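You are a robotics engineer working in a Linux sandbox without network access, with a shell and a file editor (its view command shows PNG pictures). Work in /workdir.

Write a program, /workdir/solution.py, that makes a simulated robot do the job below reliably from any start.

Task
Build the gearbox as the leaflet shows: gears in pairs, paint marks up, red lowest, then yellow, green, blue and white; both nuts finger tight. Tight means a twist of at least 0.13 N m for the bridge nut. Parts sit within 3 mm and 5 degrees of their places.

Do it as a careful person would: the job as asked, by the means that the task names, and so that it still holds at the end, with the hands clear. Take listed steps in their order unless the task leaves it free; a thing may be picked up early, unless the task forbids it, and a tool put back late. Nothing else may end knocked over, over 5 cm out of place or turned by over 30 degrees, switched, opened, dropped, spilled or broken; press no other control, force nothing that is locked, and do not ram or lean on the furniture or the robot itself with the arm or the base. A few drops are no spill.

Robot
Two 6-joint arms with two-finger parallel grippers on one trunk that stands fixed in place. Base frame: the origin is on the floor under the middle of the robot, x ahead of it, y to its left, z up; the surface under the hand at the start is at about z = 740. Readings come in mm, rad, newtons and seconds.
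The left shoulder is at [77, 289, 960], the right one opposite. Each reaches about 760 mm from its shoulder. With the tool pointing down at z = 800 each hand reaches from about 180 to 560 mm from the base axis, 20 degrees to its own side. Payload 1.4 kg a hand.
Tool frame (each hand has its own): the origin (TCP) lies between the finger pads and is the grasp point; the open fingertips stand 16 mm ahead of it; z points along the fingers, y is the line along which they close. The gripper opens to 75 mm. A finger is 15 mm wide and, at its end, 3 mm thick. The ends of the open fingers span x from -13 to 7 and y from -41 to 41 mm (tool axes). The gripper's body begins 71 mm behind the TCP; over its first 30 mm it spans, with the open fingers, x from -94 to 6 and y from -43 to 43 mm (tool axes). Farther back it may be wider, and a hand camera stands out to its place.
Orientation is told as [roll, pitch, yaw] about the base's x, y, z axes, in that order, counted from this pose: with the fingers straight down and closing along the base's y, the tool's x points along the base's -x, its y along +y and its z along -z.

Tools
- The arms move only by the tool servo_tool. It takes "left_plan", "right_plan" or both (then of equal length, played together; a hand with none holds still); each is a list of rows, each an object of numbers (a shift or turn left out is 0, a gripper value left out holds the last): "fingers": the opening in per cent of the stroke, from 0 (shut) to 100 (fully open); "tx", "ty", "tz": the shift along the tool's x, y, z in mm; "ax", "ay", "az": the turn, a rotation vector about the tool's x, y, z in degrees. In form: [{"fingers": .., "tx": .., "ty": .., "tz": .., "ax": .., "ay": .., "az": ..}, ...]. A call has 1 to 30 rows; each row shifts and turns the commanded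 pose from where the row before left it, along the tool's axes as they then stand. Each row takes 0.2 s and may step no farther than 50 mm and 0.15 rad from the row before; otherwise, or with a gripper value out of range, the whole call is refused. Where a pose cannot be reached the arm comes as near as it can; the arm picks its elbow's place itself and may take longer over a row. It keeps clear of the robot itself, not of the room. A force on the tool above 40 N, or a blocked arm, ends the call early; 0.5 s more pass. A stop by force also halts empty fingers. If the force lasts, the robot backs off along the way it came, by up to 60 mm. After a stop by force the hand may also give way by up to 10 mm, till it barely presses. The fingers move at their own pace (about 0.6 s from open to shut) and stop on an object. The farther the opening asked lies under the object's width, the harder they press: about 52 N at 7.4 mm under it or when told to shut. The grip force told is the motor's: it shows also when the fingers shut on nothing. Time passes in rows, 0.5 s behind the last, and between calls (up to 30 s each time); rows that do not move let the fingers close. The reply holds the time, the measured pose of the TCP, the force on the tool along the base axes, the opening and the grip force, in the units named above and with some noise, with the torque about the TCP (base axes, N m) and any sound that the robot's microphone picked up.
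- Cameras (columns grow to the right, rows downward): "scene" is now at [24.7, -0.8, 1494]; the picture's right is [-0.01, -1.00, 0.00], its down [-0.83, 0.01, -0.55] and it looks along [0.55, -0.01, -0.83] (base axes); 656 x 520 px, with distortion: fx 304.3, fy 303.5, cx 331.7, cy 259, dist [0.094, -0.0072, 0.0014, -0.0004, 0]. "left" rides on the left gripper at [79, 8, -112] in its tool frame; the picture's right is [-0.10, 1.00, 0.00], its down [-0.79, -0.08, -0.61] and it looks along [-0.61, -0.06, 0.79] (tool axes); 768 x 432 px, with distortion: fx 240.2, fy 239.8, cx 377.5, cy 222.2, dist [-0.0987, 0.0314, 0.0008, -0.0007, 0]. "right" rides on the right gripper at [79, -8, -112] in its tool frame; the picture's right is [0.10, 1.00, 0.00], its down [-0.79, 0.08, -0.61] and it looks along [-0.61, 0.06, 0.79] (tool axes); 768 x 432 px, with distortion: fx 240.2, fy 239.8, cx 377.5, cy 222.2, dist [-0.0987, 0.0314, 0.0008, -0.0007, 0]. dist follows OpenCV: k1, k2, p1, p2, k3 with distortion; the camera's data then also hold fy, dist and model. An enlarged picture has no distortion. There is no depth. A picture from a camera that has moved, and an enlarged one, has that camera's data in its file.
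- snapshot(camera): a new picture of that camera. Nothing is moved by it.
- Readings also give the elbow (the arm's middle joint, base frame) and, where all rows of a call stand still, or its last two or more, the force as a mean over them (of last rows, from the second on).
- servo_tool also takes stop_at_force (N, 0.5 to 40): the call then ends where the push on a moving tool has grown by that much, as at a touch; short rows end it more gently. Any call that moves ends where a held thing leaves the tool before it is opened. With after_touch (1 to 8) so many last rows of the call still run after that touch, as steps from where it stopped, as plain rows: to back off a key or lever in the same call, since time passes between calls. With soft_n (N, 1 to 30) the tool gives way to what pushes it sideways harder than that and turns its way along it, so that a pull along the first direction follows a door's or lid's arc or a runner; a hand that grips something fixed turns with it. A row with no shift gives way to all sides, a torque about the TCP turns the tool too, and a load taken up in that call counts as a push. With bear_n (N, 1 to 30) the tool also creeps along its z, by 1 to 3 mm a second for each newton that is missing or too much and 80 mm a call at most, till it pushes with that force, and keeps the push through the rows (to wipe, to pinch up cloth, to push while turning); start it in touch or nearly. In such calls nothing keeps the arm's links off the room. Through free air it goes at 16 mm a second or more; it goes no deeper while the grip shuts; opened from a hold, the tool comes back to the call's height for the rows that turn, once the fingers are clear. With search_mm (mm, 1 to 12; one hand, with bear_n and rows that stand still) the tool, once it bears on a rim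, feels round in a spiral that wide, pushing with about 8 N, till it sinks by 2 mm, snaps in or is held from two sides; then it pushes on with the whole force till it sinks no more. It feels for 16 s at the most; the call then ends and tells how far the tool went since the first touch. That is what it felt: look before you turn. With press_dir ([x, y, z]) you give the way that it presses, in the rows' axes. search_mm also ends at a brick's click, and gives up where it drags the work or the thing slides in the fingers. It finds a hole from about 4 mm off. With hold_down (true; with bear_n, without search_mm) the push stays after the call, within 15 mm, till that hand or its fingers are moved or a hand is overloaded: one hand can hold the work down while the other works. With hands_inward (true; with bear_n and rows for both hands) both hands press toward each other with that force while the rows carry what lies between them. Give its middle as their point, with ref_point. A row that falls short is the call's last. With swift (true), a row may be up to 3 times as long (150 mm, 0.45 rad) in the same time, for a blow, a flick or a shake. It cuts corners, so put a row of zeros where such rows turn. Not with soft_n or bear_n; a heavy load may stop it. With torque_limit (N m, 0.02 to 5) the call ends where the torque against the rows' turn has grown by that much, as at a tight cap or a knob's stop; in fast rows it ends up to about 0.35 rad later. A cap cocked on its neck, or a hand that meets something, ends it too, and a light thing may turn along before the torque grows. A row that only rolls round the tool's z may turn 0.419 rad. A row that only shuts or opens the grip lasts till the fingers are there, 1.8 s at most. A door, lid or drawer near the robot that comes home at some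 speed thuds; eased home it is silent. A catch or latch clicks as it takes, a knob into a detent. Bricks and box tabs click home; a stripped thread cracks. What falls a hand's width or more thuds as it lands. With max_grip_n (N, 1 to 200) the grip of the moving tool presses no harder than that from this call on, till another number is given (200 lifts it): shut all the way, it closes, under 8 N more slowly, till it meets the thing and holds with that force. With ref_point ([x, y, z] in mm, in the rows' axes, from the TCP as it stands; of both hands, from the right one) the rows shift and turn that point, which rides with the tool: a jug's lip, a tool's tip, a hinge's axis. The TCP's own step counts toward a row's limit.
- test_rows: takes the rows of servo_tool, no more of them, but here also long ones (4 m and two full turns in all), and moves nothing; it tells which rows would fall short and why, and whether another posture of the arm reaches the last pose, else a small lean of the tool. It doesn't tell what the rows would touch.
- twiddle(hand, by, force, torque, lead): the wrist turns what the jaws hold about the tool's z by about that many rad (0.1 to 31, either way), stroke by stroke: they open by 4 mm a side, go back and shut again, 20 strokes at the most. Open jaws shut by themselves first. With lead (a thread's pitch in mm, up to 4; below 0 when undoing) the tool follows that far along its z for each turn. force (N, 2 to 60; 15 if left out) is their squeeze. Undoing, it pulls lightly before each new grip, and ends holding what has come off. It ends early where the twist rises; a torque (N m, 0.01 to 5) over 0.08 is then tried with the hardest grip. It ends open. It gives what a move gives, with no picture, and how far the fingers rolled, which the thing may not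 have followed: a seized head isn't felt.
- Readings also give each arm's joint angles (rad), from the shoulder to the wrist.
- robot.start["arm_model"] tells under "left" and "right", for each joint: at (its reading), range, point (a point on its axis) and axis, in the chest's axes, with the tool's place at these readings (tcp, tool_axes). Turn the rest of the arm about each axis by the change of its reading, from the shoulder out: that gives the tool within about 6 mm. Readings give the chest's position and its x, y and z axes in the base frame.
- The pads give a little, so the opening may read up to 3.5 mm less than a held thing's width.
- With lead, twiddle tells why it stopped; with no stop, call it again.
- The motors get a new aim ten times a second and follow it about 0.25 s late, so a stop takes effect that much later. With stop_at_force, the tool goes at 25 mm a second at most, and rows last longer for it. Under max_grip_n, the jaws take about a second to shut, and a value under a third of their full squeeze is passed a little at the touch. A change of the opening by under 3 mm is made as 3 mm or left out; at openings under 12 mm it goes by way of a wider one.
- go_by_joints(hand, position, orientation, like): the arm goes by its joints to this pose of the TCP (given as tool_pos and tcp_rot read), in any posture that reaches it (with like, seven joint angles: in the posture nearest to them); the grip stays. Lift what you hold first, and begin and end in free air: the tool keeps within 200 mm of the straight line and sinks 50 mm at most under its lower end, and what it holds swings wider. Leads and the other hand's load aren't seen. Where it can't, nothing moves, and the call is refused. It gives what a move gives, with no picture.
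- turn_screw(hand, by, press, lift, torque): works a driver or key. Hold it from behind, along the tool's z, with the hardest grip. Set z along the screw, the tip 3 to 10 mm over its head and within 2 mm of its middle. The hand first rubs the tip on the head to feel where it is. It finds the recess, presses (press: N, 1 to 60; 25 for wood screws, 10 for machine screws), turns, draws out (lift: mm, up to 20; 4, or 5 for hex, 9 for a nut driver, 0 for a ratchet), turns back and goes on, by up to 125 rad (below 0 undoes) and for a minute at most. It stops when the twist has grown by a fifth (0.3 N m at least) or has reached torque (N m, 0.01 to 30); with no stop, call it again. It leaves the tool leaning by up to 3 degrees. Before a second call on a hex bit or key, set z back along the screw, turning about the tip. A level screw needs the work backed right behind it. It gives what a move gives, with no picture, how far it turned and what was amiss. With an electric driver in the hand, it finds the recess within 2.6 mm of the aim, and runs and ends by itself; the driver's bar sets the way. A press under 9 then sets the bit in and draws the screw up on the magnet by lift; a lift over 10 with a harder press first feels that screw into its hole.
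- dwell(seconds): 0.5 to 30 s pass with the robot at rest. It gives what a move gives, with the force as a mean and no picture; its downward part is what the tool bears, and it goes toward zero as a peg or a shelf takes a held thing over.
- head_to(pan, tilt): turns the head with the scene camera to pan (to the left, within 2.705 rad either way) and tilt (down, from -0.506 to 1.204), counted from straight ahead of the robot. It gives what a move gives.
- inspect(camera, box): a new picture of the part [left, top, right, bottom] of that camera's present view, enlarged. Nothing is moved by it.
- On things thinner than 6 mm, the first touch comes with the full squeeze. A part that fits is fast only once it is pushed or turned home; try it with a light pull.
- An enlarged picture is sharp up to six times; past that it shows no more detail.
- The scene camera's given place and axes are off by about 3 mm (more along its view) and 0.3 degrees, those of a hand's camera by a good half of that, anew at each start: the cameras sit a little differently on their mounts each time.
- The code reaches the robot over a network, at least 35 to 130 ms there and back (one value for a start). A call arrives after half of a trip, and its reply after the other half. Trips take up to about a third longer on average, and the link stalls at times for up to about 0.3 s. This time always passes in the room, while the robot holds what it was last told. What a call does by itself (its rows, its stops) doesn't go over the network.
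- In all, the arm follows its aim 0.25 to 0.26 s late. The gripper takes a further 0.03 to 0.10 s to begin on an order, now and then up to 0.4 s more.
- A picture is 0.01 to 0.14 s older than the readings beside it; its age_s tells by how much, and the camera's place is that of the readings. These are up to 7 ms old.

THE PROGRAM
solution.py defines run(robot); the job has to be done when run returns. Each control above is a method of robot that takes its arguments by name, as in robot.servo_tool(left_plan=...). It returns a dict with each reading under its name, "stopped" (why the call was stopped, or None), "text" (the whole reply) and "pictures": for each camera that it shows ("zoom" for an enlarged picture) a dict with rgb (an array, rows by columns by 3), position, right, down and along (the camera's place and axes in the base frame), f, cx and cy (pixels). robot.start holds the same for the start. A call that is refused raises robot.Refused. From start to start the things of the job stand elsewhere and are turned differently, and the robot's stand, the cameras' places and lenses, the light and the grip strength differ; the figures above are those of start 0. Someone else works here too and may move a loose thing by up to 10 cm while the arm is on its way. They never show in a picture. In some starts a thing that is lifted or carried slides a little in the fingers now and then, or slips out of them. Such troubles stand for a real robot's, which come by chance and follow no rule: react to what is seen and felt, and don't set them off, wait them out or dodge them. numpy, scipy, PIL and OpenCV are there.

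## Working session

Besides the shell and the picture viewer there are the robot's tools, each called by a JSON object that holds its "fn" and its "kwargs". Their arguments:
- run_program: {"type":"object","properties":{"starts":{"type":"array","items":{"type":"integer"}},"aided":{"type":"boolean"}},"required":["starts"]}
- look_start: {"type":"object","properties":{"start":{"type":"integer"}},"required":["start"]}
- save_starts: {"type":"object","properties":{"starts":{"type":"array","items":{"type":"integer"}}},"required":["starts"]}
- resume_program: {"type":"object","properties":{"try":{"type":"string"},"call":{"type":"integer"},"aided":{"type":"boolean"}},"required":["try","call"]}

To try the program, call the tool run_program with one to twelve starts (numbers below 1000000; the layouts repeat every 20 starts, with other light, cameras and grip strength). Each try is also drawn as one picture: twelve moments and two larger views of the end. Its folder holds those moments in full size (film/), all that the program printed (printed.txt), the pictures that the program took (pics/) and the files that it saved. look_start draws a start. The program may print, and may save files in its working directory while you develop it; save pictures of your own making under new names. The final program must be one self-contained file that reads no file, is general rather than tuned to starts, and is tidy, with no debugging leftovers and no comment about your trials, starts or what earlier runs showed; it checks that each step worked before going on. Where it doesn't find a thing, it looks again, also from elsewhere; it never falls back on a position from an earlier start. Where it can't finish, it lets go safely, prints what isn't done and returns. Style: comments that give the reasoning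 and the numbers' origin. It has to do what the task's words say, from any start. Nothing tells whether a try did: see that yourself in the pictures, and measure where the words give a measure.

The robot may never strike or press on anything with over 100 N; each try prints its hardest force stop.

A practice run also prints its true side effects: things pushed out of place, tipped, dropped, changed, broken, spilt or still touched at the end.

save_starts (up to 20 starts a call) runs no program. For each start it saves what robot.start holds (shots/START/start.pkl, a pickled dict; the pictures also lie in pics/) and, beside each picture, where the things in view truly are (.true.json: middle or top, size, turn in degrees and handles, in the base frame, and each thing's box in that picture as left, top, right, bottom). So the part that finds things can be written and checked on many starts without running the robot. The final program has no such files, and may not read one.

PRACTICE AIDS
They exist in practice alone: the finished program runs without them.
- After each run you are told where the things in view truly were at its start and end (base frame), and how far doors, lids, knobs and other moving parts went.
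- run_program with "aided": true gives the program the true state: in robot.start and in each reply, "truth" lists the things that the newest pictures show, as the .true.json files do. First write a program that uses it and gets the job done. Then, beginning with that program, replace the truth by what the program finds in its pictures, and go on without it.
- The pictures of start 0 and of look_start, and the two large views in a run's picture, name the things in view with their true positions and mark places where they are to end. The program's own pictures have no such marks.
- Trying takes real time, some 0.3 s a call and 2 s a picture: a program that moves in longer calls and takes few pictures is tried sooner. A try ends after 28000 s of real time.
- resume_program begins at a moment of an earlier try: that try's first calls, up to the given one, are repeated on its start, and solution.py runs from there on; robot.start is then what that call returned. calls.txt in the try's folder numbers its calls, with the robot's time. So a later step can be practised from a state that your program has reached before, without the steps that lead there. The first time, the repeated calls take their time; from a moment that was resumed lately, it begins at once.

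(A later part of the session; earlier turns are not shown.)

```bash
cd /workdir && cat src/40_fitting* src/45_parts* src/50_survey*
```

```text
# ------------------------------------------------------------------------------------------------
# Finding a thing of known shape in a picture, by laying its edges on the picture's edges.
# ------------------------------------------------------------------------------------------------
class Shape:
    """The edges of a thing in its own frame: z up its axis, from the middle of its top face.

    rims:   (radius, z, face, y): circles; face is +1 or -1 where the plain top face lies outside
            or inside the circle, else 0.
    tubes:  (inner radius, outer radius, low z, high z): they give silhouettes and hide edges.
    lines:  (start, end, normal of one face, normal of the other): straight edges.
    period: the turn about z after which it looks the same; 0 for a round thing.
    """

    def __init__(self, rims=(), tubes=(), lines=(), silhouettes=True, period=0.0):
        self.rims, self.tubes, self.lines = rims, tubes, lines
        self.silhouettes, self.period = silhouettes, period

    def round_part(self):
        """The edges that stay where they are as the thing turns about its z."""
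        return Shape([rim for rim in self.rims if not any(rim[3:])], self.tubes, (), self.silhouettes)

    def edges(self, eye):
        """Points on the edges seen from `eye`, their tangents, and the way into the top face."""
        found = []
        for radius, z, face, *y in self.rims:
            out = heading(np.linspace(0, 2 * np.pi, int(30 + 2 * radius), endpoint=False))
            found.append((vec(0, sum(y), z) + radius * out, np.cross(UP, out), face * out))
        lines = [(a, b) for a, b, m, n in self.lines if max(m @ (eye - a), n @ (eye - a)) > 0]
        for _, radius, low, high in self.tubes if self.silhouettes else ():
            graze = np.arccos(min(radius / norm(eye[:2]), 1))
            for out in heading(np.arctan2(eye[1], eye[0]) + vec(-graze, graze)):
                lines.append((radius * out + low * UP, radius * out + high * UP))
        for a, b in lines:
            count = int(2.5 * np.sqrt(norm(b - a)))
            points = a + (np.arange(count)[:, None] + 0.5) / count * (b - a)
            found.append((points, np.tile(unit(b - a), (count, 1)), 0 * points))
        points, tangents, inward = map(np.vstack, zip(*found))
        seen = ~self.hides(points, eye)
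        return points[seen], tangents[seen], inward[seen]

    def hides(self, points, eye, margin=-0.35):
        """Whether the ray from each point to the eye passes through one of the tubes."""
        ray, hidden = eye - points, np.zeros(len(points), bool)
        nearest = -np.sum(points[:, :2] * ray[:, :2], 1) / np.sum(ray[:, :2] ** 2, 1)
        for inner, outer, low, high in self.tubes:
            t = (vec(low - margin, high + margin)[:, None] - points[:, 2]) / ray[:, 2]
            t = np.clip(np.sort(t, 0), 0, 1)
            t = np.vstack([t, np.clip(nearest, *t)])
            radii = np.linalg.norm(points[:, :2] + t[..., None] * ray[:, :2], axis=2)
            hidden |= (t[1] > t[0]) & (radii.min(0) < outer + margin) & (radii.max(0) > inner - margin)
        return hidden

    def corners(self, margin):
        """The corners of a box round the edges."""
        points = np.vstack([self.edges(vec(1e-3, 0, 1e3))[0], self.edges(vec(1e3, 0, 1e2))[0]])
        return np.array(list(product(*zip(points.min(0) - margin, points.max(0) + margin))))


def in_fingers(local, gap, margin):
    """Whether points (tool axes) lie in a finger: 3 mm thick and 12 mm wide at its end, from where
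    it thickens by a third of its length and widens at 45 degrees on the side away from the camera."""
    x, y, back = local[..., 0], np.abs(local[..., 1]) - gap / 2, 16 - local[..., 2]
    return ((back > -margin) & (x < 7 + margin) & (x > -5 - back - margin)
            & (y > -margin) & (y < 4 + back / 3 + margin))


def behind_hand(view, points):
    """Which points are hidden in a hand camera's picture by the fingers or by what they hold."""
    if view.hand is None:
        return np.zeros(len(points), bool)
    p, R, gap, held = view.hand
    rays = points[:, None] + np.linspace(0.01, 0.9, 60)[:, None] * (view.pos - points)[:, None]
    hidden = in_fingers((rays - p) @ R, gap, 0.5).any(1)
    if held is not None:
        pose = held.pose.moved(p, R)
        for y, radius, low, high in held.part.blocks:
            block, middle = Shape(tubes=[(-1, radius, low, high)]), pose.point((0, y, 0))
            hidden |= block.hides((points - middle) @ pose.R, (view.pos - middle) @ pose.R, margin=1.0)
    return hidden


class Pose:
    """Where a thing is: position and axes, with the covariance of their shift and turn."""

    def __init__(self, p, R=np.eye(3), shift=0.0, tilt=0.0, spin=0.0):
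        self.p, self.R, self.cov, self.support = np.array(p, float), R, np.zeros((6, 6)), 0.0
        self.cov = self.loosened(shift, tilt, spin).cov

    def loosened(self, shift, tilt=0.0, spin=0.0):
        """The same pose, less sure by so much; `shift` is one number or one for each axis."""
        pose, along = copy(self), np.outer(self.R[:, 2], self.R[:, 2])
        pose.cov = self.cov + 1e-9 * np.eye(6)
        pose.cov[:3, :3] += np.diag(np.broadcast_to(shift, 3) ** 2.0)
        pose.cov[3:, 3:] += tilt ** 2 * (np.eye(3) - along) + spin ** 2 * along
        return pose

    def moved(self, p, R):
        """This pose, told in a frame that lies at p with the axes R, in the outer frame."""
        pose, both = copy(self), np.kron(np.eye(2), R)
        pose.p, pose.R, pose.cov = p + R @ self.p, R @ self.R, both @ self.cov @ both.T
        return pose

    def at(self, local, R=np.eye(3)):
        """The pose of another frame on the same thing."""
        pose, lever = copy(self), np.eye(6)
        pose.p, pose.R = self.point(local), self.R @ R
        lever[:3, 3:] = -cross_matrix(pose.p - self.p)
        pose.cov = lever @ self.cov @ lever.T
        return pose

    def seen_from(self, p, R):
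        return self.moved(-R.T @ p, R.T)

    def point(self, local):
        return self.p + np.asarray(local, float) @ self.R.T

    @property
    def axis(self):
        return self.R[:, 2]


def visible_edges(shape, view, p, R):
    """A shape's edges in a picture: the points, their pixels, the edges' normals in the picture,
    and which of them bound the top face (their normals point away from it)."""
    points, tangents, inward = (x @ R.T for x in shape.edges((view.pos - p) @ R))
    points = points + p
    pixels = view.project(points)
    normals = unit((view.project(points + 0.01 * tangents) - pixels)[:, ::-1] * [1, -1])
    facing = np.sum((view.project(points + 0.01 * inward) - pixels) * normals, 1)
    normals[facing > 0] *= -1
    seen = view.inside(pixels, 4) & ~behind_hand(view, points)
    return points[seen], pixels[seen], normals[seen], inward.any(1)[seen]


@lru_cache(maxsize=4)
def gradients(view, blur):
    image = cv2.GaussianBlur(view.image, (0, 0), blur)
    return [cv2.Sobel(image, cv2.CV_32F, *order, scale=0.125) for order in ((1, 0), (0, 1))]


@lru_cache(maxsize=8)
def edge_field(view, blur):
    """The direction of the edge at each pixel as a doubled angle, of length 1 where it is clear."""
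    gx, gy = gradients(view, max(0.6 * blur, 0.8))
    xx, yy, xy = (np.sum(a * b, 2) for a, b in ((gx, gx), (gy, gy), (gx, gy)))
    field = np.dstack([xx - yy, 2 * xy]) / (xx + yy + (8 / (blur + 1.5)) ** 2)[..., None]
    return cv2.GaussianBlur(field, (0, 0), 0.5 * blur)


def edge_scores(shape, view, p, R, shifts, blur):
    """How well a shape's edges run along the picture's when it is shifted so from p."""
    points, _, normals, _ = visible_edges(shape, view, p, R)
    if len(points) < 12:
        return np.full(shifts.shape[:-1], -1.0)
    some = slice(None, None, len(points) // 100 + 1)
    doubled = np.c_[normals[:, 0] ** 2 - normals[:, 1] ** 2, 2 * normals.prod(1)][some]
    met = sample(edge_field(view, round(blur, 1)), view.project(points[some] + shifts[..., None, :]))
    return np.sum(met * doubled, -1).mean(-1)


def peaks(score, count):
    """The flat indices of the highest local maxima of a map."""
    index = np.flatnonzero((score == cv2.dilate(score, np.ones((3, 3)))) & (score > -0.5))
    return index[np.argsort(-score.flat[index])][:count]


def rough_places(shape, view, prior, R, count):
    """The best few positions on a grid over all that the prior allows (three deviations): across
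    the picture, and in as many layers of depth as make a difference to the thing's size in it."""
    cov, ray = prior.cov[:3, :3], prior.p - view.pos
    J = (view.project(prior.p + 0.01 * np.eye(3)) - view.project(prior.p)).T / 0.01
    spread = J @ cov @ J.T + 1e-3 * np.eye(2)
    step = max(0.6 * view.scale(prior.p), 1.0, np.linalg.det(spread) ** 0.25 / 12)
    reach = np.ceil(np.minimum(3 * np.sqrt(np.diag(spread)) / step, 60)).astype(int)
    grid = step * np.stack(np.mgrid[-reach[0]:reach[0] + 1, -reach[1]:reach[1] + 1], -1)
    pull = grid @ np.linalg.inv(spread)
    deep = (ray @ np.linalg.solve(cov, ray)) ** -0.5         # as a share of the distance
    pixels = visible_edges(shape, view, prior.p, R)[1]
    layers = min(int(2 * deep * np.abs(pixels - view.project(prior.p)).max(initial=0) / step), 6)
    depths = np.arange(-layers, layers + 1)[:, None, None] * 3 / (layers + 0.5)
    shifts = (pull @ J @ cov + ray) * (1 + deep * depths[..., None]) - ray
    score = (np.array([edge_scores(shape, view, prior.p, R, layer, step) for layer in shifts])
             - 0.004 * (np.sum(pull * grid, -1) + depths ** 2))
    shifts = np.take_along_axis(shifts, score.argmax(0)[None, :, :, None], 0)
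    return prior.p + shifts.reshape(-1, 3)[peaks(score.max(0), count)]


def nearest_edges(view, pixels, normals, on_face, reach):
    """How far along its normal each point finds an edge, and how clear that edge is (0 to 1)."""
    steps = np.linspace(-2, 2, 25) * reach
    where = pixels[:, None] + steps[:, None] * normals[:, None]
    gx, gy = (sample(slope, where) for slope in gradients(view, 1.0))
    nx, ny = normals.T[:, :, None, None]
    across, along = (np.sum(g ** 2, 2) for g in (gx * nx + gy * ny, gx * ny - gy * nx))
    strength = np.sqrt(np.maximum(across - 3 * along, 0))
    before, here, after = strength[:, :-2], strength[:, 1:-1], strength[:, 2:]
    clear = (here >= before) * (here > after) * here ** 2 / (here ** 2 + 1.5 ** 2)
    if on_face.any():
        # Of the two edges of a chamfer, the one counts that has the top face's colour behind it.
        behind = view.sample(where[on_face, 1:-1] - 2.2 * normals[on_face, None])
        face = np.median(behind[:, 5:10].reshape(-1, 3), 0)
        unlike = np.linalg.norm(behind - face, axis=2) / (12 + 0.12 * norm(face))
        clear[on_face] *= 0.25 + 0.75 / (1 + unlike ** 2)
    best = np.argmax(clear * here ** 0.3 * np.exp(-0.5 * (steps[1:-1] / reach) ** 2), 1)
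    before, here, after, clear = (x[np.arange(len(best)), best] for x in (before, here, after, clear))
    between = 0.5 * (after - before) / np.maximum(2 * here - before - after, 1e-6)
    return steps[1:-1][best] + np.clip(between, -1, 1) * (steps[1] - steps[0]), clear


def refined(shape, view, prior, p, R):
    """Gauss-Newton steps that lay the edges on ever nearer edges of the picture."""
    pose, sureness = copy(prior), np.linalg.inv(prior.cov)
    for reach in (1.0, 0.8, 0.6, 0.5, 0.4, 0.3, 0.3, 0.3):       # mm
        points, pixels, normals, on_face = visible_edges(shape, view, p, R)
        if len(points) < 12:
            return prior
        reach = max(reach * view.scale(p), 0.9 + reach)
        miss, clear = nearest_edges(view, pixels, normals, on_face, reach)
        weight = clear / (1 + (2 * miss / reach) ** 2) ** 2
        by_shift = np.einsum("nkj,nj->nk", view.project(points[:, None] + 0.01 * np.eye(3))
                             - pixels[:, None], normals) / 0.01
        J = np.hstack([by_shift, np.cross(points - p, by_shift)])
        # Neighbouring points err alike, so they are counted as ten, each good to 0.6 px.
        JT = J.T * weight * 10 / len(points) / 0.6 ** 2
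        pose.cov = np.linalg.inv(JT @ J + sureness)
        step = pose.cov @ (JT @ miss - sureness @ np.r_[p - prior.p, turn_of(R @ prior.R.T)])
        p, R = p + step[:3], turn(step[3:]) @ R
    pose.p, pose.R = p, R
    pose.support = np.sum(clear * (np.abs(miss) < 0.6 * reach)) / (len(points) + 10)
    return pose


def fit(shape, view, prior, turns=((0, 0, 0),)):
    """The pose at which a shape fits a picture best, starting from these turns of the prior.
    Its `support` is the share of its edges that the picture shows."""
    # Distance is told by apparent size, which blur and chamfers falsify by some tenths of a per
    # cent; the fit takes that as extra freedom, and what it used of it is taken out afterwards.
    ray, loose = np.r_[prior.p - view.pos, 0, 0, 0], copy(prior)
    loose.cov, loose.support = prior.cov + np.outer(ray, ray) * 0.004 ** 2, 0.0
    starts = [(p, R) for R in (turn(rotvec) @ prior.R for rotvec in turns)
              for p in rough_places(shape, view, loose, R, 3 if len(turns) < 3 else 1)]
    pose = max([loose] + [refined(shape, view, loose, p, R) for p, R in starts],
               key=lambda pose: pose.support)
    gain = prior.cov @ np.linalg.inv(loose.cov)
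    step = gain @ np.r_[pose.p - prior.p, turn_of(pose.R @ prior.R.T)]
    pose.p, pose.R = prior.p + step[:3], turn(step[3:]) @ prior.R
    pose.cov = prior.cov - gain @ prior.cov + gain @ pose.cov @ gain.T
    return pose


# ------------------------------------------------------------------------------------------------
# The kit's parts.  Their sizes were measured in the hand cameras' pictures.
# ------------------------------------------------------------------------------------------------
MAT = 752.0                  # the mat's top; the frame is levelled so that it lies there
THIN, THICK = 8.5, 11.0      # the shafts' radii
SHAFT_LENGTH = 155.0
BEARING_TOP, SHAFT_TOP, SHOULDER, STUD_TOP = MAT + 30, MAT + 160, MAT + 146.5, MAT + 174
# The base and the bridge have their origin on the thick shaft's axis and y toward the thin one's.
SHAFT_AT, STUD_AT = {THIN: 62.0, THICK: 0.0}, {THIN: 125.0, THICK: -75.0}
BRIDGE_MIDDLE, BRIDGE_SIZE = vec(0, 25, 0), vec(44, 232, 12)
NUT_FLATS, NUT_HEIGHT, PITCH = 17.0, 13.0, 1.5


def prism(corners, height):
    """The top and upright edges of a prism over these corners, given counter-clockwise."""
    corners = np.array(corners, float)
    following = np.roll(corners, -1, 0)
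    sides = unit(np.cross(following - corners, UP))
    return ([(a, b, UP, side) for a, b, side in zip(corners, following, sides)]
            + [(a, a - height * UP, m, n) for a, m, n in zip(corners, sides, np.roll(sides, 1, 0))])


def gear_shape(bore, pitch_radius):
    return Shape([(bore + 1.5, 0, 1), (bore + 6.0, 0, -1)],
                 [(bore + 0.5, bore + 6.5, -7, 0), (bore + 0.5, pitch_radius + 2, -19, -7)], silhouettes=False)


def ring_shape(bore, radius, height):
    return Shape([(bore + 1.0, 0, 1), (radius - 0.4, 0, -1), (radius, 0.4 - height, 0)],
                 [(bore + 0.6, radius, -height, 0)])


def shaft_top_shape(radius, length):
    return Shape([(radius - 2, 0, -1), (radius, -2, 0)], [(-1, radius, -length, -2)])


def shaft_foot_shape(radius, length):
    return Shape([(radius, 2, 0)], [(-1, radius, 2, length)])


def bearing_shape(bore):
    return Shape([(bore + 4.05, 0, 1), (bore + 8.95, 0, -1)])


STUD_SHAPE = Shape([(4, 0, -1), (5, -1.8, 0), (8.7, -27, 0)], [(-1, 5, -27, -1.5), (-1, 9, -50, -27.5)])
STUD_TIP = Shape(STUD_SHAPE.rims[:2], [(-1, 5, -15, -1.5)])      # what stands out of the bridge
NUT_SHAPE = Shape([(5.25, 0, 1), (11, -12.7, 0)], [(5, 8.4, -11, 0), (5, 11, -13, -11)],
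                  prism(NUT_FLATS / np.sqrt(3) * heading(np.arange(6) * np.pi / 3), 10.5),
                  silhouettes=False, period=np.pi / 3)
BRIDGE_SHAPE = Shape([(radius, 1, 0, y) for bore, y in SHAFT_AT.items() for radius in (bore + 0.7, bore + 5.6)]
                     + [(6.3, 0, 0, y) for y in STUD_AT.values()],
                     lines=prism(BRIDGE_MIDDLE + BRIDGE_SIZE / 2 * [[1, 1, 0], [-1, 1, 0], [-1, -1, 0], [1, -1, 0]], 12),
                     period=2 * np.pi)
# Either end of the bridge, from the middle of its stud hole, with y toward the other end.
BRIDGE_END = Shape([(6.3, 0, 0)], lines=prism([(-22, 60, 0), (-22, -16, 0), (22, -16, 0), (22, 60, 0)], 12)[:3])

# Top faces as the cameras show them: a colour, and the range of its brightest channel.
TINTS = {"red": ((200, 70, 68), 60, 255), "yellow": ((205, 180, 55), 70, 255),
         "green": ((55, 150, 85), 50, 255), "blue": ((65, 108, 200), 60, 255),
         "white": ((210, 210, 210), 125, 255), "black": ((40, 40, 44), 0, 95),
         "brass": ((170, 135, 55), 40, 255), "steel": ((150, 150, 155), 40, 255)}


class Part:
    """A part of the kit.  `height` is that of its top face when it stands on the mat; the fingers
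    take it by `width`, down to `depth` under that face; its tint shows on a circle of radius
    `mark`; `blocks` are cylinders (y, radius, low z, high z) that hold it; `leads` are the points
    of its underside that have to find their way when it is put in place."""

    def __init__(self, name, shape, height, width, depth, tint, mark, blocks, bore=0.0, mass=0.0, teeth=0):
        self.name, self.shape, self.height, self.width, self.depth = name, shape, height, width, depth
        self.tint, self.mark = tint, mark * heading(np.arange(12) * np.pi / 6)
        self.blocks, self.bore, self.mass, self.teeth = np.array(blocks, float), bore, mass, teeth
        self.leads, self.middle, self.pose = -height * UP[None], vec(0, self.blocks[:, 0].mean(), 0), None


def steel(radius, bore, height):
    """The mass (kg) of a steel ring."""
    return 7.85e-6 * np.pi * (radius ** 2 - bore ** 2) * height


def shaft(name, radius):
    return Part(name, shaft_top_shape(radius, 120), SHAFT_LENGTH, 2 * radius, 30, "steel", 3,
                [(0, radius, -SHAFT_LENGTH, 0)], radius, steel(radius, 0, SHAFT_LENGTH))


def ring(name, bore, radius, height, tint):
    return Part(name, ring_shape(bore, radius, height), height, 2 * radius, height - 1, tint, bore + 3,
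                [(0, radius, -height, 0)], bore, steel(radius, bore, height))


def gear(colour, bore, teeth):
    """The gears are of module 2, so the number of teeth is also the pitch radius.  They are taken
    by the hub, which stands 7 mm high."""
    return Part(f"{colour} {'bright' if bore == THIN else 'dark'} gear", gear_shape(bore, teeth), 19,
                2 * bore + 13, 7, colour, bore + 3.7, [(0, teeth + 2, -19, -7), (0, bore + 6.5, -7, 0)],
                bore, steel(teeth - 1, bore, 12), teeth)


class Kit:
    """All the parts; `rings` go onto the shafts in this order, as the leaflet shows."""

    def __init__(self):
        self.shafts = [shaft("thin shaft", THIN), shaft("thick shaft", THICK)]
        self.gears = [gear(colour, bore, teeth)
                      for colour, small in (("red", 18), ("yellow", 22), ("green", 26), ("blue", 30), ("white", 34))
                      for bore, teeth in ((THIN, small), (THICK, 62 - small))]
        self.rings = [ring("small collar", THIN, 16.5, 8, "brass"), ring("large collar", THICK, 19, 8, "brass"),
                      *self.gears,
                      ring("small sleeve", THIN, 14, 12, "black"), ring("large sleeve", THICK, 16.5, 12, "black")]
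        self.bridge = Part("bridge", BRIDGE_SHAPE, 12, 44, 11, "brass", THICK + 3.2,
                           [(y, 24, -12, 0) for y in np.linspace(-72, 122, 11)], mass=0.27)
        self.bridge.leads = np.array([(0, y, -12) for y in STUD_AT.values()])
        self.nuts = [Part(name, NUT_SHAPE, NUT_HEIGHT, NUT_FLATS, 9, "brass", 7, [(0, 11, -13, 0)], mass=0.02)
                     for name in ("first nut", "second nut")]
        self.bearings = [Part(name, bearing_shape(bore), BEARING_TOP - MAT, 0, 0, "black", bore + 6.5,
                              [(0, bore + 18.5, -30, 0)], bore)
                         for name, bore in (("small bearing", THIN), ("large bearing", THICK))]
        self.parts = [*self.shafts, *self.rings, self.bridge, *self.nuts, *self.bearings]


# ------------------------------------------------------------------------------------------------
# Finding the parts on the mat with the scene camera.
# ------------------------------------------------------------------------------------------------
def tint_likeness(colours, tint):
    """0 to 1: by hue and saturation, which the light changes little, and a wide range of shade."""
    colour, darkest, brightest = TINTS[tint]
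    chroma = lambda c: (c + 10) / np.sum(c + 10, -1, keepdims=True)
    shade = colours.max(-1)
    astray = np.maximum(darkest - shade, 0) + np.maximum(shade - brightest, 0)
    unlike = np.sum((chroma(colours) - chroma(vec(*colour))) ** 2, -1)
    return np.exp(-0.5 * (unlike / 0.11 ** 2 + (astray / 20) ** 2))


def toothed(view, pose, teeth):
    """0 to 1: how much of the flicker along a gear's pitch circle has the rhythm of its teeth."""
    angles = np.arange(360) * np.pi / 180
    grey = view.colours(pose.point(teeth * heading(angles) - 7 * UP)).mean(1)
    power = np.abs(np.fft.rfft(grey)) ** 2
    return power[teeth - 1:teeth + 2].sum() / (power[12:60].sum() + 1e4)


def likeness(part, view, pose):
    """0 to 1: how surely the thing that was fitted at this pose is that part."""
    value = pose.support * np.median(tint_likeness(view.colours(pose.point(part.mark)), part.tint))
    return value * min(1, 0.1 + 2 * toothed(view, pose, part.teeth)) if part.teeth else value


def search(part, tiles):
    """The poses at which pictures show a part on the mat, the likeliest first.  A tile is a picture
    and an area (x0, x1, y0, y1).  The tint picks the places at which the edges are tried."""
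    step, rough, found = 1.5, [], []
    for view, area in tiles:
        x, y = np.mgrid[area[0]:area[1]:step, area[2]:area[3]:step]
        places = np.dstack([x, y, np.full_like(x, MAT + part.height)])
        middle, pixels = places.mean((0, 1)), view.project(places[:, :, None] + part.mark[::3])
        likely = (tint_likeness(view.sample(pixels), part.tint).mean(-1) > 0.4) & view.inside(pixels).all(-1)
        score = np.full(x.shape, -1.0)
        score[likely] = edge_scores(part.shape.round_part(), view, middle, np.eye(3),
                                    places[likely] - middle, step * view.scale(middle))
        rough += [(score.flat[i], view, places.reshape(-1, 3)[i]) for i in peaks(score, 5)]
    for _, view, p in sorted(rough, key=lambda r: -r[0])[:10]:
        turns = [turn(spin * UP) for spin in np.arange(0, part.shape.period or 0.01, 0.05)]
        R = max(turns, key=lambda R: edge_scores(part.shape, view, p, R, np.zeros(3), step * view.scale(p)))
        pose = fit(part.shape, view, Pose(p, R, (1.5, 1.5, 0.3), 0.005, 0.1))
        found.append((likeness(part, view, pose), pose))
    return [pose for value, pose in sorted(found, key=lambda f: -f[0]) if value > 0.3]


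def scene_tiles(robot, pan=0.0, tilt=1.0):
    """Enlarged pictures of all of the table that the hands reach, with the area of each."""
    robot.head_to(pan=pan, tilt=tilt)
    lens, tiles = View(robot.snapshot(camera="scene")["pictures"]["scene"]), []
    for xs, ys in product(((280, 470), (470, 660)), ((-450, -150), (-150, 150), (150, 450))):
        corners = list(product(xs + vec(-25, 25), ys + vec(-25, 25), (MAT, MAT + SHAFT_LENGTH + 10)))
        reply = robot.inspect(camera="scene", box=box_round(lens, corners))
        tiles.append((View(reply["pictures"]["zoom"]), xs + ys))
    return tiles


def observe(arm, shape, prior, turns=((0, 0, 0),)):
    """Takes an enlarged picture of where a thing should be, and fits its shape there."""
    spread = 2.5 * np.sqrt(np.diag(prior.cov)[:3])
    view = arm.look(prior.point(shape.corners(4)) + np.array(list(product(*zip(-spread, spread)))) @ prior.R.T)
    return fit(shape, view, prior, turns), view


def level_frame(arms, shots, gears):
    """Turns and shifts the arms' common frame, which the bundle adjustment leaves up to some degrees
    off, so that the gears lie where the survey has them: on a level mat."""
    def move(shift, R):
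        for arm in arms:
            arm.links = arm.links.moved(shift, R)
            arm.moved_to(arm.posture.q)
            arm.goal = shift + R @ arm.goal[0], R @ arm.goal[1]

    # The TCP's readings are right to some millimetres, which is good enough to find the gears by.
    move(*rigid_fit([arm.tool_pose(posture)[0] for arm, posture, _ in shots],
                    [arm.chain.pose(posture.q)[0] for arm, posture, _ in shots]))
    seen = {}
    for arm in arms:
        for x, y, yaw, lean in ((490, 230, -0.9, 0.3), (440, 150, 0.5, 0.2)):
            arm.go(vec(x, arm.side * y, 975), tool_axes(arm.side * yaw, lean))
            for gear in gears:
                prior = seen.get(gear, Pose(gear.pose.p, shift=(7, 7, 4))).loosened(0.5, 0.01)
                if arm.side * prior.p[1] > 0 and arm.sees(prior.p):
                    pose, view = observe(arm, gear.shape, prior)
                    note(gear.name, '%.2f' % likeness(gear, view, pose), pose.p - gear.pose.p, np.degrees(turn_of(pose.R)))  # DEV
                    if likeness(gear, view, pose) > 0.3:
                        seen[gear] = pose
        arm.park()
    if len(seen) < 5:
        raise Trouble("the hand cameras show too few gears to level the frame by")
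    shift, R = rigid_fit([pose.p for pose in seen.values()], [gear.pose.p for gear in seen])
    move(shift, R)
    for gear, pose in seen.items():
        gear.pose = Pose(shift + R @ pose.p)
    note(np.degrees(turn_of(R)), np.array([g.pose.p[2] for g in seen]))  # DEV
```

```bash
cd /workdir && cat src/55_room* src/60_bench* src/65_handling*
```

```text
# ------------------------------------------------------------------------------------------------
# Keeping clear.  What stands on the mat is a list of upright cylinders (x, y, radius, top), and
# what moves is a cloud of spheres (x, y, z, radius).
# ------------------------------------------------------------------------------------------------
EMPTY = np.zeros((0, 4))


def spheres_along(a, b, radius, pitch=7.0):
    a, b = np.asarray(a, float), np.asarray(b, float)
    return np.linspace(np.r_[a, radius], np.r_[b, radius], int(norm(b - a) / pitch) + 2)


@lru_cache(maxsize=64)
def hand_spheres(gap, side):
    """The hand in the tool's axes, measured in the other hand's pictures: the fingers, which widen
    and thicken toward the body, the body's face, its motor, and the camera on its bar."""
    cloud = []
    for back, sign in product(np.linspace(0, 78, 13), (-1, 1)):
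        far, thick = np.interp(back, (0, 42, 58, 66), (-5, -43, -70, -100)), 3 + back / 3
        for y in (gap / 2, gap / 2 + thick):
            cloud.append(spheres_along((7, sign * y, 16 - back), (far, sign * y, 16 - back), 0))
    cloud += [spheres_along((5, y, -67), (-92, y, -67), 5) for y in np.linspace(-38, 38, 11)]
    cloud += [spheres_along((-44, 0, -95), (-44, 0, -190), 32, 15),
              spheres_along((0, 8 * side, -123), (88, 8 * side, -123), 8),
              spheres_along((86, 8 * side, -120), (90, 8 * side, -124), 19)]
    return np.vstack(cloud)


def placed(spheres, p, R):
    return np.c_[p + spheres[:, :3] @ R.T, spheres[:, 3]]


def points_of(part):
    """Points on a part's sides and underside, in its own frame, as spheres of no size."""
    cloud = []
    for y, radius, low, high in part.blocks:
        circles = [(radius, z) for z in np.arange(low, high, 15)]
        for r, z in circles + [(r, low) for r in np.arange(0.1, radius - 4, 9)]:
            cloud.append(vec(0, y, z) + r * heading(np.arange(0, 2 * np.pi, 8 / r)))
    return np.pad(np.vstack(cloud), ((0, 0), (0, 1)))


def cylinders_of(blocks, pose):
    """Cylinders that hold these blocks; a block that lies or leans is covered by a row of them."""
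    if abs(pose.axis[2]) > 0.99:
        return [(*pose.point((0, y, high))[:2], radius, max(pose.point([(0, y, low), (0, y, high)])[:, 2]))
                for y, radius, low, high in blocks]
    return [(x, y, r, z + r) for at, radius, low, high in blocks
            for x, y, z, r in spheres_along(*pose.point([(0, at, low), (0, at, high)]), radius)]


def distance(spheres, cylinders):
    """The least distance between a cloud and the cylinders; below 0 where they overlap."""
    aside = np.linalg.norm(spheres[:, None, :2] - cylinders[:, :2], axis=2) - cylinders[:, 2]
    above = spheres[:, 2:3] - cylinders[:, 3]
    apart = np.hypot(np.maximum(aside, 0), np.maximum(above, 0)) + np.minimum(np.maximum(aside, above), 0)
    return float(np.min(apart - spheres[:, 3:]))


def clearance(arm, poses, gap, cylinders, cargo=EMPTY, bend=0.7, floor=-np.inf):
    """How near hand, forearm and cargo come to the cylinders in these poses; -inf out of reach.
    It looks no further once the room is under `floor`."""
    least, links, hand = np.inf, None, np.vstack([hand_spheres(round(gap), arm.side), cargo])
    for p, R in poses:
        links = arm.links_for(p, R, links, bend)
        if links is None:
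            return -np.inf
        elbow, wrist = arm.links.frames(links)[2][2:4]
        motors = spheres_along(p + R @ vec(-44, 0, -166), wrist, 50, 25)
        cloud = np.vstack([placed(hand, p, R), motors, spheres_along(elbow, wrist, 45, 30)])
        least = min(least, distance(cloud, cylinders))
        if least < floor:
            break
    return least


def detours(p0, R0, p, R):
    """Ways between two poses as lists of legs, the shortest first: straight, over what is between
    them, or round it on the near or the far side."""
    ways = []
    for option in product((0, 15, 30, 50, 80, 120, 170, 230), (0, -60, -130, 60, 120), (0, 0.5), (0, -0.5, 0.5)):
        rise, aside, arch, early = option
        a, b = (at_height(end, max(end[2], min(p0[2], p[2]) + rise)) for end in (p0, p))
        via = (a + b) / 2 + vec(aside, 0, arch * abs(a[2] - b[2])), turn((0.5 + early) * turn_of(R @ R0.T)) @ R0
        corners = [(p0, R0), (a, R0), via, (b, R), (p, R)] if any(option) else [(p0, R0), (p, R)]
        legs = [(a, b) for a, b in zip(corners, corners[1:]) if norm(a[0] - b[0]) + norm(a[1] - b[1]) > 1e-3]
        ways.append((sum(norm(a[0] - b[0]) for a, b in legs) + 20 * abs(early), legs))
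    return [legs for _, legs in sorted(ways, key=lambda way: way[0])]


def route(arm, p, R, gap, cylinders, cargo):
    """Poses that lead to p, R by the shortest way that has room to spare, else by the roomiest."""
    room_at = lambda poses, floor: clearance(arm, poses, gap, cylinders, cargo, 0.55, floor)
    ends = min(room_at([end], -np.inf) for end in (arm.goal, (p, R)))    # no way has more room
    most, best = min(0, ends - 3), None
    for legs in detours(*arm.goal, p, R):
        room = room_at([pose for a, b in legs for pose in arm.poses_to(*b, 12, a)], most + 0.5)
        if room > most + 0.5:
            most, best = room, [pose for a, b in legs for pose in arm.poses_to(*b, 30, a)] or [(p, R)]
        if most > min(18, ends - 2):
            break
    if best is None:
        raise Trouble(f"the {arm.name} hand finds no free way")
    return best


# ------------------------------------------------------------------------------------------------
# The bench: the robot with what it knows of the things before it.
# ------------------------------------------------------------------------------------------------
# The base without its bearings, as blocks: the plate, and each post with its foot.
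BASE_BLOCKS = [(y, radius, -30, -24) for y, radius in ((0, 58), (62, 45), (-40, 42), (95, 35))] + [
    (y, radius, -30, top) for y in STUD_AT.values()
    for radius, top in ((27, -24), (16, -8), (9, SHOULDER - BEARING_TOP), (5, STUD_TOP - BEARING_TOP))]


class Bench:
    def __init__(self, robot):
        self.robot, self.kit = robot, Kit()
        self.arms = [Arm(robot, name) for name in ("left", "right")]
        self.cups, self.spots = [], []

    def prepare(self):
        """Finds all the parts, and calibrates the arms."""
        for arm in self.arms:
            arm.jump(*arm.parking)
        self.survey(self.kit.parts)
        self.cups = [(*shaft.pose.p[:2], 17, MAT + 21) for shaft in self.kit.shafts]
        self.spots = [at_height(ring.pose.p, MAT) for ring in self.kit.rings]     # sure to be on the mat
        shots = []
        for arm in self.arms:
            shots += tour(arm, lambda p: True)
            arm.park()
        adjust_bundle(shots, *match_corners([view for _, _, view in shots]))
        level_frame(self.arms, shots, self.kit.gears)

    def survey(self, parts):
        """Finds these parts on the mat.  The arms must be parked."""
        missing = list(parts)
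        for pan, tilt in ((0.0, 1.0), (0.35, 0.85), (-0.35, 1.15)):
            tiles = scene_tiles(self.robot, pan, tilt)
            for part in list(missing):
                taken = self.cups + [other.pose.p for other in self.kit.parts
                                     if other.shape is part.shape and other not in missing]
                for pose in search(part, tiles):
                    if part in self.kit.shafts or all(norm(pose.p[:2] - spot[:2]) > 18 for spot in taken):
                        part.pose = Pose(pose.p, pose.R).loosened((4, 4, 1), 0.01, 0.03)
                        missing.remove(part)
                        break
            if not missing:
                return
        raise Trouble("not found: " + ", ".join(part.name for part in missing))

    def base(self):
        small, large = (bearing.pose.p for bearing in self.kit.bearings)
        x, y, _ = small - large
        return Pose(large, turn(np.arctan2(-x, y) * UP))

    def cylinders(self, *without):
        found = self.cups + cylinders_of(BASE_BLOCKS, self.base())
        for part in self.kit.parts:
            if part not in without:
                found = found + cylinders_of(part.blocks, part.pose)
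        return np.array(found)

    def around(self, arm):
        """What an arm has to keep clear of, and the cargo that it has to keep clear."""
        if not arm.held:
            return self.cylinders(), EMPTY
        return self.cylinders(arm.held.part), placed(points_of(arm.held.part), arm.held.pose.p, arm.held.pose.R)

    def travel(self, arm, p, R, opening=None, learn=0.6):
        """Takes the hand, and what it holds, to a pose by a free way."""
        arm.follow(route(arm, p, R, max(arm.gap, opening or 0), *self.around(arm)), opening, learn)

    def park(self, arm):
        self.travel(arm, *arm.parking, learn=0.0)


# ------------------------------------------------------------------------------------------------
# Taking hold of a part and bringing it somewhere.
# ------------------------------------------------------------------------------------------------
FINGER_CORNER = vec(7, 0, 16)       # the fingertips' lowest point when the tool leans forward
LEANS = (0.15, 0.25, 0.35, 0.45, 0.55, 0.65, 0.8)
HOVER = 35.0                        # from this high over its grip the camera sees a part well
ROOMY = 12.0                        # clearance beyond which nothing is gained


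class Held:
    """A part in the fingers, and its pose in the tool's axes."""

    def __init__(self, part, pose):
        self.part, self.pose = part, pose

    def tool_for(self, point, axis, R):
        """The tool pose, as near as may be to the axes R, that puts the part at a point and axis."""
        R = swing(R @ self.pose.axis, axis) @ R
        return point - R @ self.pose.p, R


def grip_pose(part, R, point):
    """Where the tool goes to take an upright part with its top at a point: the fingertips' corner as
    deep as the part allows, and 4 mm before its axis, so that the pads meet it over their height."""
    return point - (part.depth - 0.3) * UP - R @ FINGER_CORNER + 4 * unit(R[:, 0] * [1, 1, 0]), R


def upright_grip(part, R):
    """A function of a part's pose that gives the grip with these axes, turned to a nut's flats."""
    to_flats = lambda pose: wrap(yaw_of(pose.R) - yaw_of(R), part.shape.period) if part.shape.period else 0
    return lambda pose: grip_pose(part, turn(to_flats(pose) * UP) @ R, pose.p)


def best_yaw(arm, yaws, poses_at, gap, cylinders, sight=None):
    """The first of these yaws at which the poses leave ample room, else the roomiest.  From the
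    first pose, no post may stand between the camera and the point in `sight`."""
    best = (-np.inf, yaws[0])
    for yaw in yaws:
        poses = poses_at(yaw)
        room = min(clearance(arm, poses, gap, cylinders), ROOMY)
        if sight is not None:
            eye = poses[0][0] + poses[0][1] @ arm.mount[0]
            tall = cylinders[(cylinders[:, 3] > SHOULDER) & (np.linalg.norm(cylinders[:, :2] - sight[:2], axis=1) > 20)]
            room -= 8 * (distance(spheres_along(eye, sight, 15), tall) < 0)
        best = max(best, (room, yaw), key=lambda b: b[0])
        if room == ROOMY:
            break
    return best


def yaws_round(yaw, part=None):
    """Yaws to try, the nearest to this one first.  A nut can only be taken by its flats."""
    if part is None or not part.shape.period:
        return yaw + np.array(sorted(np.arange(-5, 6) * 0.25, key=abs))
    first = wrap(yaw_of(part.pose.R) - yaw, part.shape.period)
    return yaw + np.array(sorted(first + part.shape.period * np.arange(-1, 2), key=abs))


def column(pose, heights):
    return [(pose[0] + height * UP, pose[1]) for height in heights]


def approach(arm, part, lean, others, target=None, heights=(HOVER, 15, 0)):
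    """The room that an arm has, and the tool's axes, for taking an upright part where it stands, or
    for holding it at these heights over a target."""
    point, gap = (part.pose.p, part.width + 16) if target is None else (target, part.width + 10)
    room, yaw = best_yaw(arm, yaws_round(arm.bearing_of(point), part if target is None else None),
                         lambda yaw: column(grip_pose(part, tool_axes(yaw, lean), point), heights),
                         gap, others, at_height(point, BEARING_TOP))
    return room, tool_axes(yaw, lean)


def plan(bench, part, target, heights):
    """An arm, and the tool's axes for taking a part and for holding it at these heights over a
    target.  Both have the same lean, the least that reaches, so that the part stays upright."""
    options, others = [], bench.cylinders(part)
    for lean, arm in product(LEANS, bench.arms):
        room, R = approach(arm, part, lean, others, target, heights)
        if room >= 0:
            room_to_take, R_pick = approach(arm, part, lean, others)
            room = min(room, room_to_take)
        if room >= 0:
            options.append((room - 10 * lean, arm, R_pick, R))
        if room > 6:
            break
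    if not options:
        raise Trouble(f"no hand has room and reach for the {part.name}")
    best = max(options, key=lambda option: option[0])  # DEV
    note('plan', best[1].name, '%.1f' % best[0], 'lean %.2f' % np.arccos(-best[2][2, 2]), 'yaws', np.array([yaw_of(R) for R in best[2:]]))  # DEV
    return max(options, key=lambda option: option[0])[1:]


def observe_held(arm, part, pose, swings):
    """Where a held part is.  The ends of a long one are looked at one by one, the nearer first."""
    ends = [(part.shape, np.zeros(3), np.eye(3))]
    if part.shape is BRIDGE_SHAPE:
        ends = [(BRIDGE_END, vec(0, y, 0), turn(np.pi * (y > 0) * UP)) for y in STUD_AT.values()]
        ends.sort(key=lambda end: pose.point(end[1]) @ arm.R[:, 2])
    elif part.height == SHAFT_LENGTH:
        ends.append((shaft_foot_shape(part.bore, 60), -SHAFT_LENGTH * UP, np.eye(3)))
    supports = []
    for shape, origin, R in ends:
        pose = observe(arm, shape, pose.at(origin, R), np.outer(swings, arm.R[:, 1]))[0].at(-origin @ R, R.T)
        supports.append(pose.support)
        pose, swings = pose.loosened(0.15, 0.01), (0,)
    pose.support = min(supports[0], 2 * supports[-1])        # the far end is harder to see
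    return pose


def check_hold(arm):
    """Measures how the part lies in the fingers: it may have slid, or swung about the closing line."""
    held, arm.held = arm.held, None          # it does not hide itself
    part, tries = held.part, []
    for slide, swings in ((1.0, (0,)), (4.0, (0, -0.15, 0.15, -0.3, 0.3))):
        prior = Pose(held.pose.point(part.middle), held.pose.R, (slide, 1.0, slide), 0.012, 0.02)
        prior.cov[4, 4] += (0.03 * slide) ** 2
        tries.append(observe_held(arm, part, prior.at(-part.middle).moved(arm.p, arm.R), swings))
        if tries[-1].support > 0.5:
            break
    arm.held, pose = held, max(tries, key=lambda pose: pose.support).seen_from(arm.p, arm.R)
    if pose.support < 0.25:
        raise Trouble(f"the {part.name} does not lie in the fingers as it should")
    note('held', held.part.name, pose.p - held.pose.p, np.degrees(turn_of(pose.R @ held.pose.R.T)), 'gap', arm.gap)  # DEV
    held.pose = pose


def as_gripped(part, pose):
    """The pose (tool axes) that the pads bring a part into: its flanks flat on them, and midway."""
    period = np.pi if part.shape.period > np.pi else part.shape.period
    closing = pose.R[1]                      # the closing line in the part's axes
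    angle = np.arctan2(closing[1], closing[0])
    if period:                               # a bar's flanks face its x, a nut's corners do
        angle -= wrap(angle - (period < np.pi) * period / 2, period)
    pose = pose.at(part.middle).moved(np.zeros(3), np.eye(3))
    pose.R = swing(pose.R @ heading(angle), vec(0, 1, 0)) @ pose.R
    pose.p[1] = 0
    return pose.at(-part.middle)


def pick(bench, arm, part, grip, lift, opening=None):
    """Looks at a part from close by, takes it and lifts it; `grip` gives the tool's pose for it."""
    bench.travel(arm, *column(grip(part.pose), [HOVER])[0], opening=opening or part.width + 16)
    pose, view = observe(arm, part.shape, part.pose.loosened((4, 4, 1), 0.01, 0.03))
    if likeness(part, view, pose) < 0.25:
        raise Trouble(f"the {part.name} is not where it was")
    part.pose = pose
    p, R = grip(pose)
    arm.go(p + 10 * UP, R, step=8, learn=0.6)
    arm.go(p, step=4)
    if arm.p[2] > p[2] + 1:
        arm.go(p - 0.5 * UP, learn=0.6)
    st(arm, 'at')  # DEV
    arm.set_fingers(0)
    if not part.width - 4 < arm.gap < part.width + 1.5:
        raise Trouble(f"the fingers did not get hold of the {part.name}")
    arm.held, arm.posture.load = Held(part, as_gripped(part, pose.seen_from(arm.p, arm.R))), part.mass
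    arm.go(p + lift * UP, step=8, learn=0.3)
    check_hold(arm)


def vantage(bench, arm, point, R, sights):
    """The tool pose, as near as may be to that which holds the part at this point, from which the
    camera sees all of the points in `sights` past the part."""
    lens, (shift, axes) = copy(arm.lens), arm.true_mount()
    ahead, aside = unit(-R[:, 0] * [1, 1, 0]), R[:, 1]
    steps = np.array(list(product(range(-60, 61, 10), range(-70, 71, 10), range(0, 51, 10))), float)
    for step in steps[np.argsort(np.linalg.norm(steps, axis=1), kind="stable")]:
        p, R = arm.held.tool_for(point + step @ [ahead, aside, UP], UP, R)
        lens.pos, lens.R, lens.hand = p + R @ shift, R @ axes, (p, R, arm.gap, arm.held)
        if (lens.inside(lens.project(sights), 15).all() and not behind_hand(lens, sights).any()
                and clearance(arm, [(p, R)], arm.gap, *bench.around(arm)) > 8):
            note('vantage', step)  # DEV
            return p, R
    raise Trouble(f"the camera cannot see past the {arm.held.part.name}")


def misses(arm):
    """How far the held part's leads are from where the last move was to bring them."""
    leads = arm.held.pose.point(arm.held.part.leads)
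    return arm.p + leads @ arm.R.T - arm.goal[0] - leads @ arm.goal[1].T


def line_up(arm, point, R, high, low):
    """Brings the held part upright over a point.  Each move lands about half a millimetre off at
    random, so it tries till one lands well, a little lower each time, which keeps the joints'
    friction as it will be on the way down."""
    for height in np.linspace(high, low, 7):
        arm.go(*arm.held.tool_for(point + height * UP, UP, R), step=8, learn=0.6)
        off = np.linalg.norm(misses(arm)[:, :2], axis=1).max()
        if off < 0.7:
            break
    note('line_up %.1f at %.0f' % (off, height))  # DEV


def lower(arm, point, R, step):
    """Takes the held part down to a point; returns by how much it stayed above it."""
    arm.go(*arm.held.tool_for(point, UP, R), step=step)
    st(arm, 'lower')  # DEV
    return misses(arm)[:, 2].max()


def feel(arm, point, R, radius):
    """Presses the held part toward a point while it goes round a spiral, so that it finds its way in."""
    t = np.linspace(0, 1, 24)
    offsets = radius * np.sqrt(t)[:, None] * heading(6 * np.pi * t)
    arm.follow([arm.held.tool_for(point + offset, UP, R) for offset in (*offsets, offsets[0])])
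    st(arm, 'feel')  # DEV


def release(arm):
    part, arm.held, arm.posture.load = arm.held.part, None, 0.0
    arm.set_fingers(part.width + 10)
    arm.go(*arm.goal)


def free_spots(bench, part):
    """Where the part's top would be on those of the known spots of the mat that have room for it."""
    others, cloud = bench.cylinders(part), points_of(part)
    points = [spot + part.height * UP for spot in bench.spots]
    return [point for point in points if distance(placed(cloud, point, np.eye(3)), others) > 8]


def set_down(bench, arm, point, R):
    """Stands the held part on the mat."""
    part = arm.held.part
    bench.travel(arm, *arm.held.tool_for(point + HOVER * UP, UP, R))
    check_hold(arm)
    lower(arm, point + 6 * UP, R, 6)
    lower(arm, point - 1.5 * UP, R, 2)
    part.pose = Pose(point, arm.R @ arm.held.pose.R)
    release(arm)
    arm.go(arm.goal[0] + HOVER * UP, step=10)
    bench.park(arm)
```

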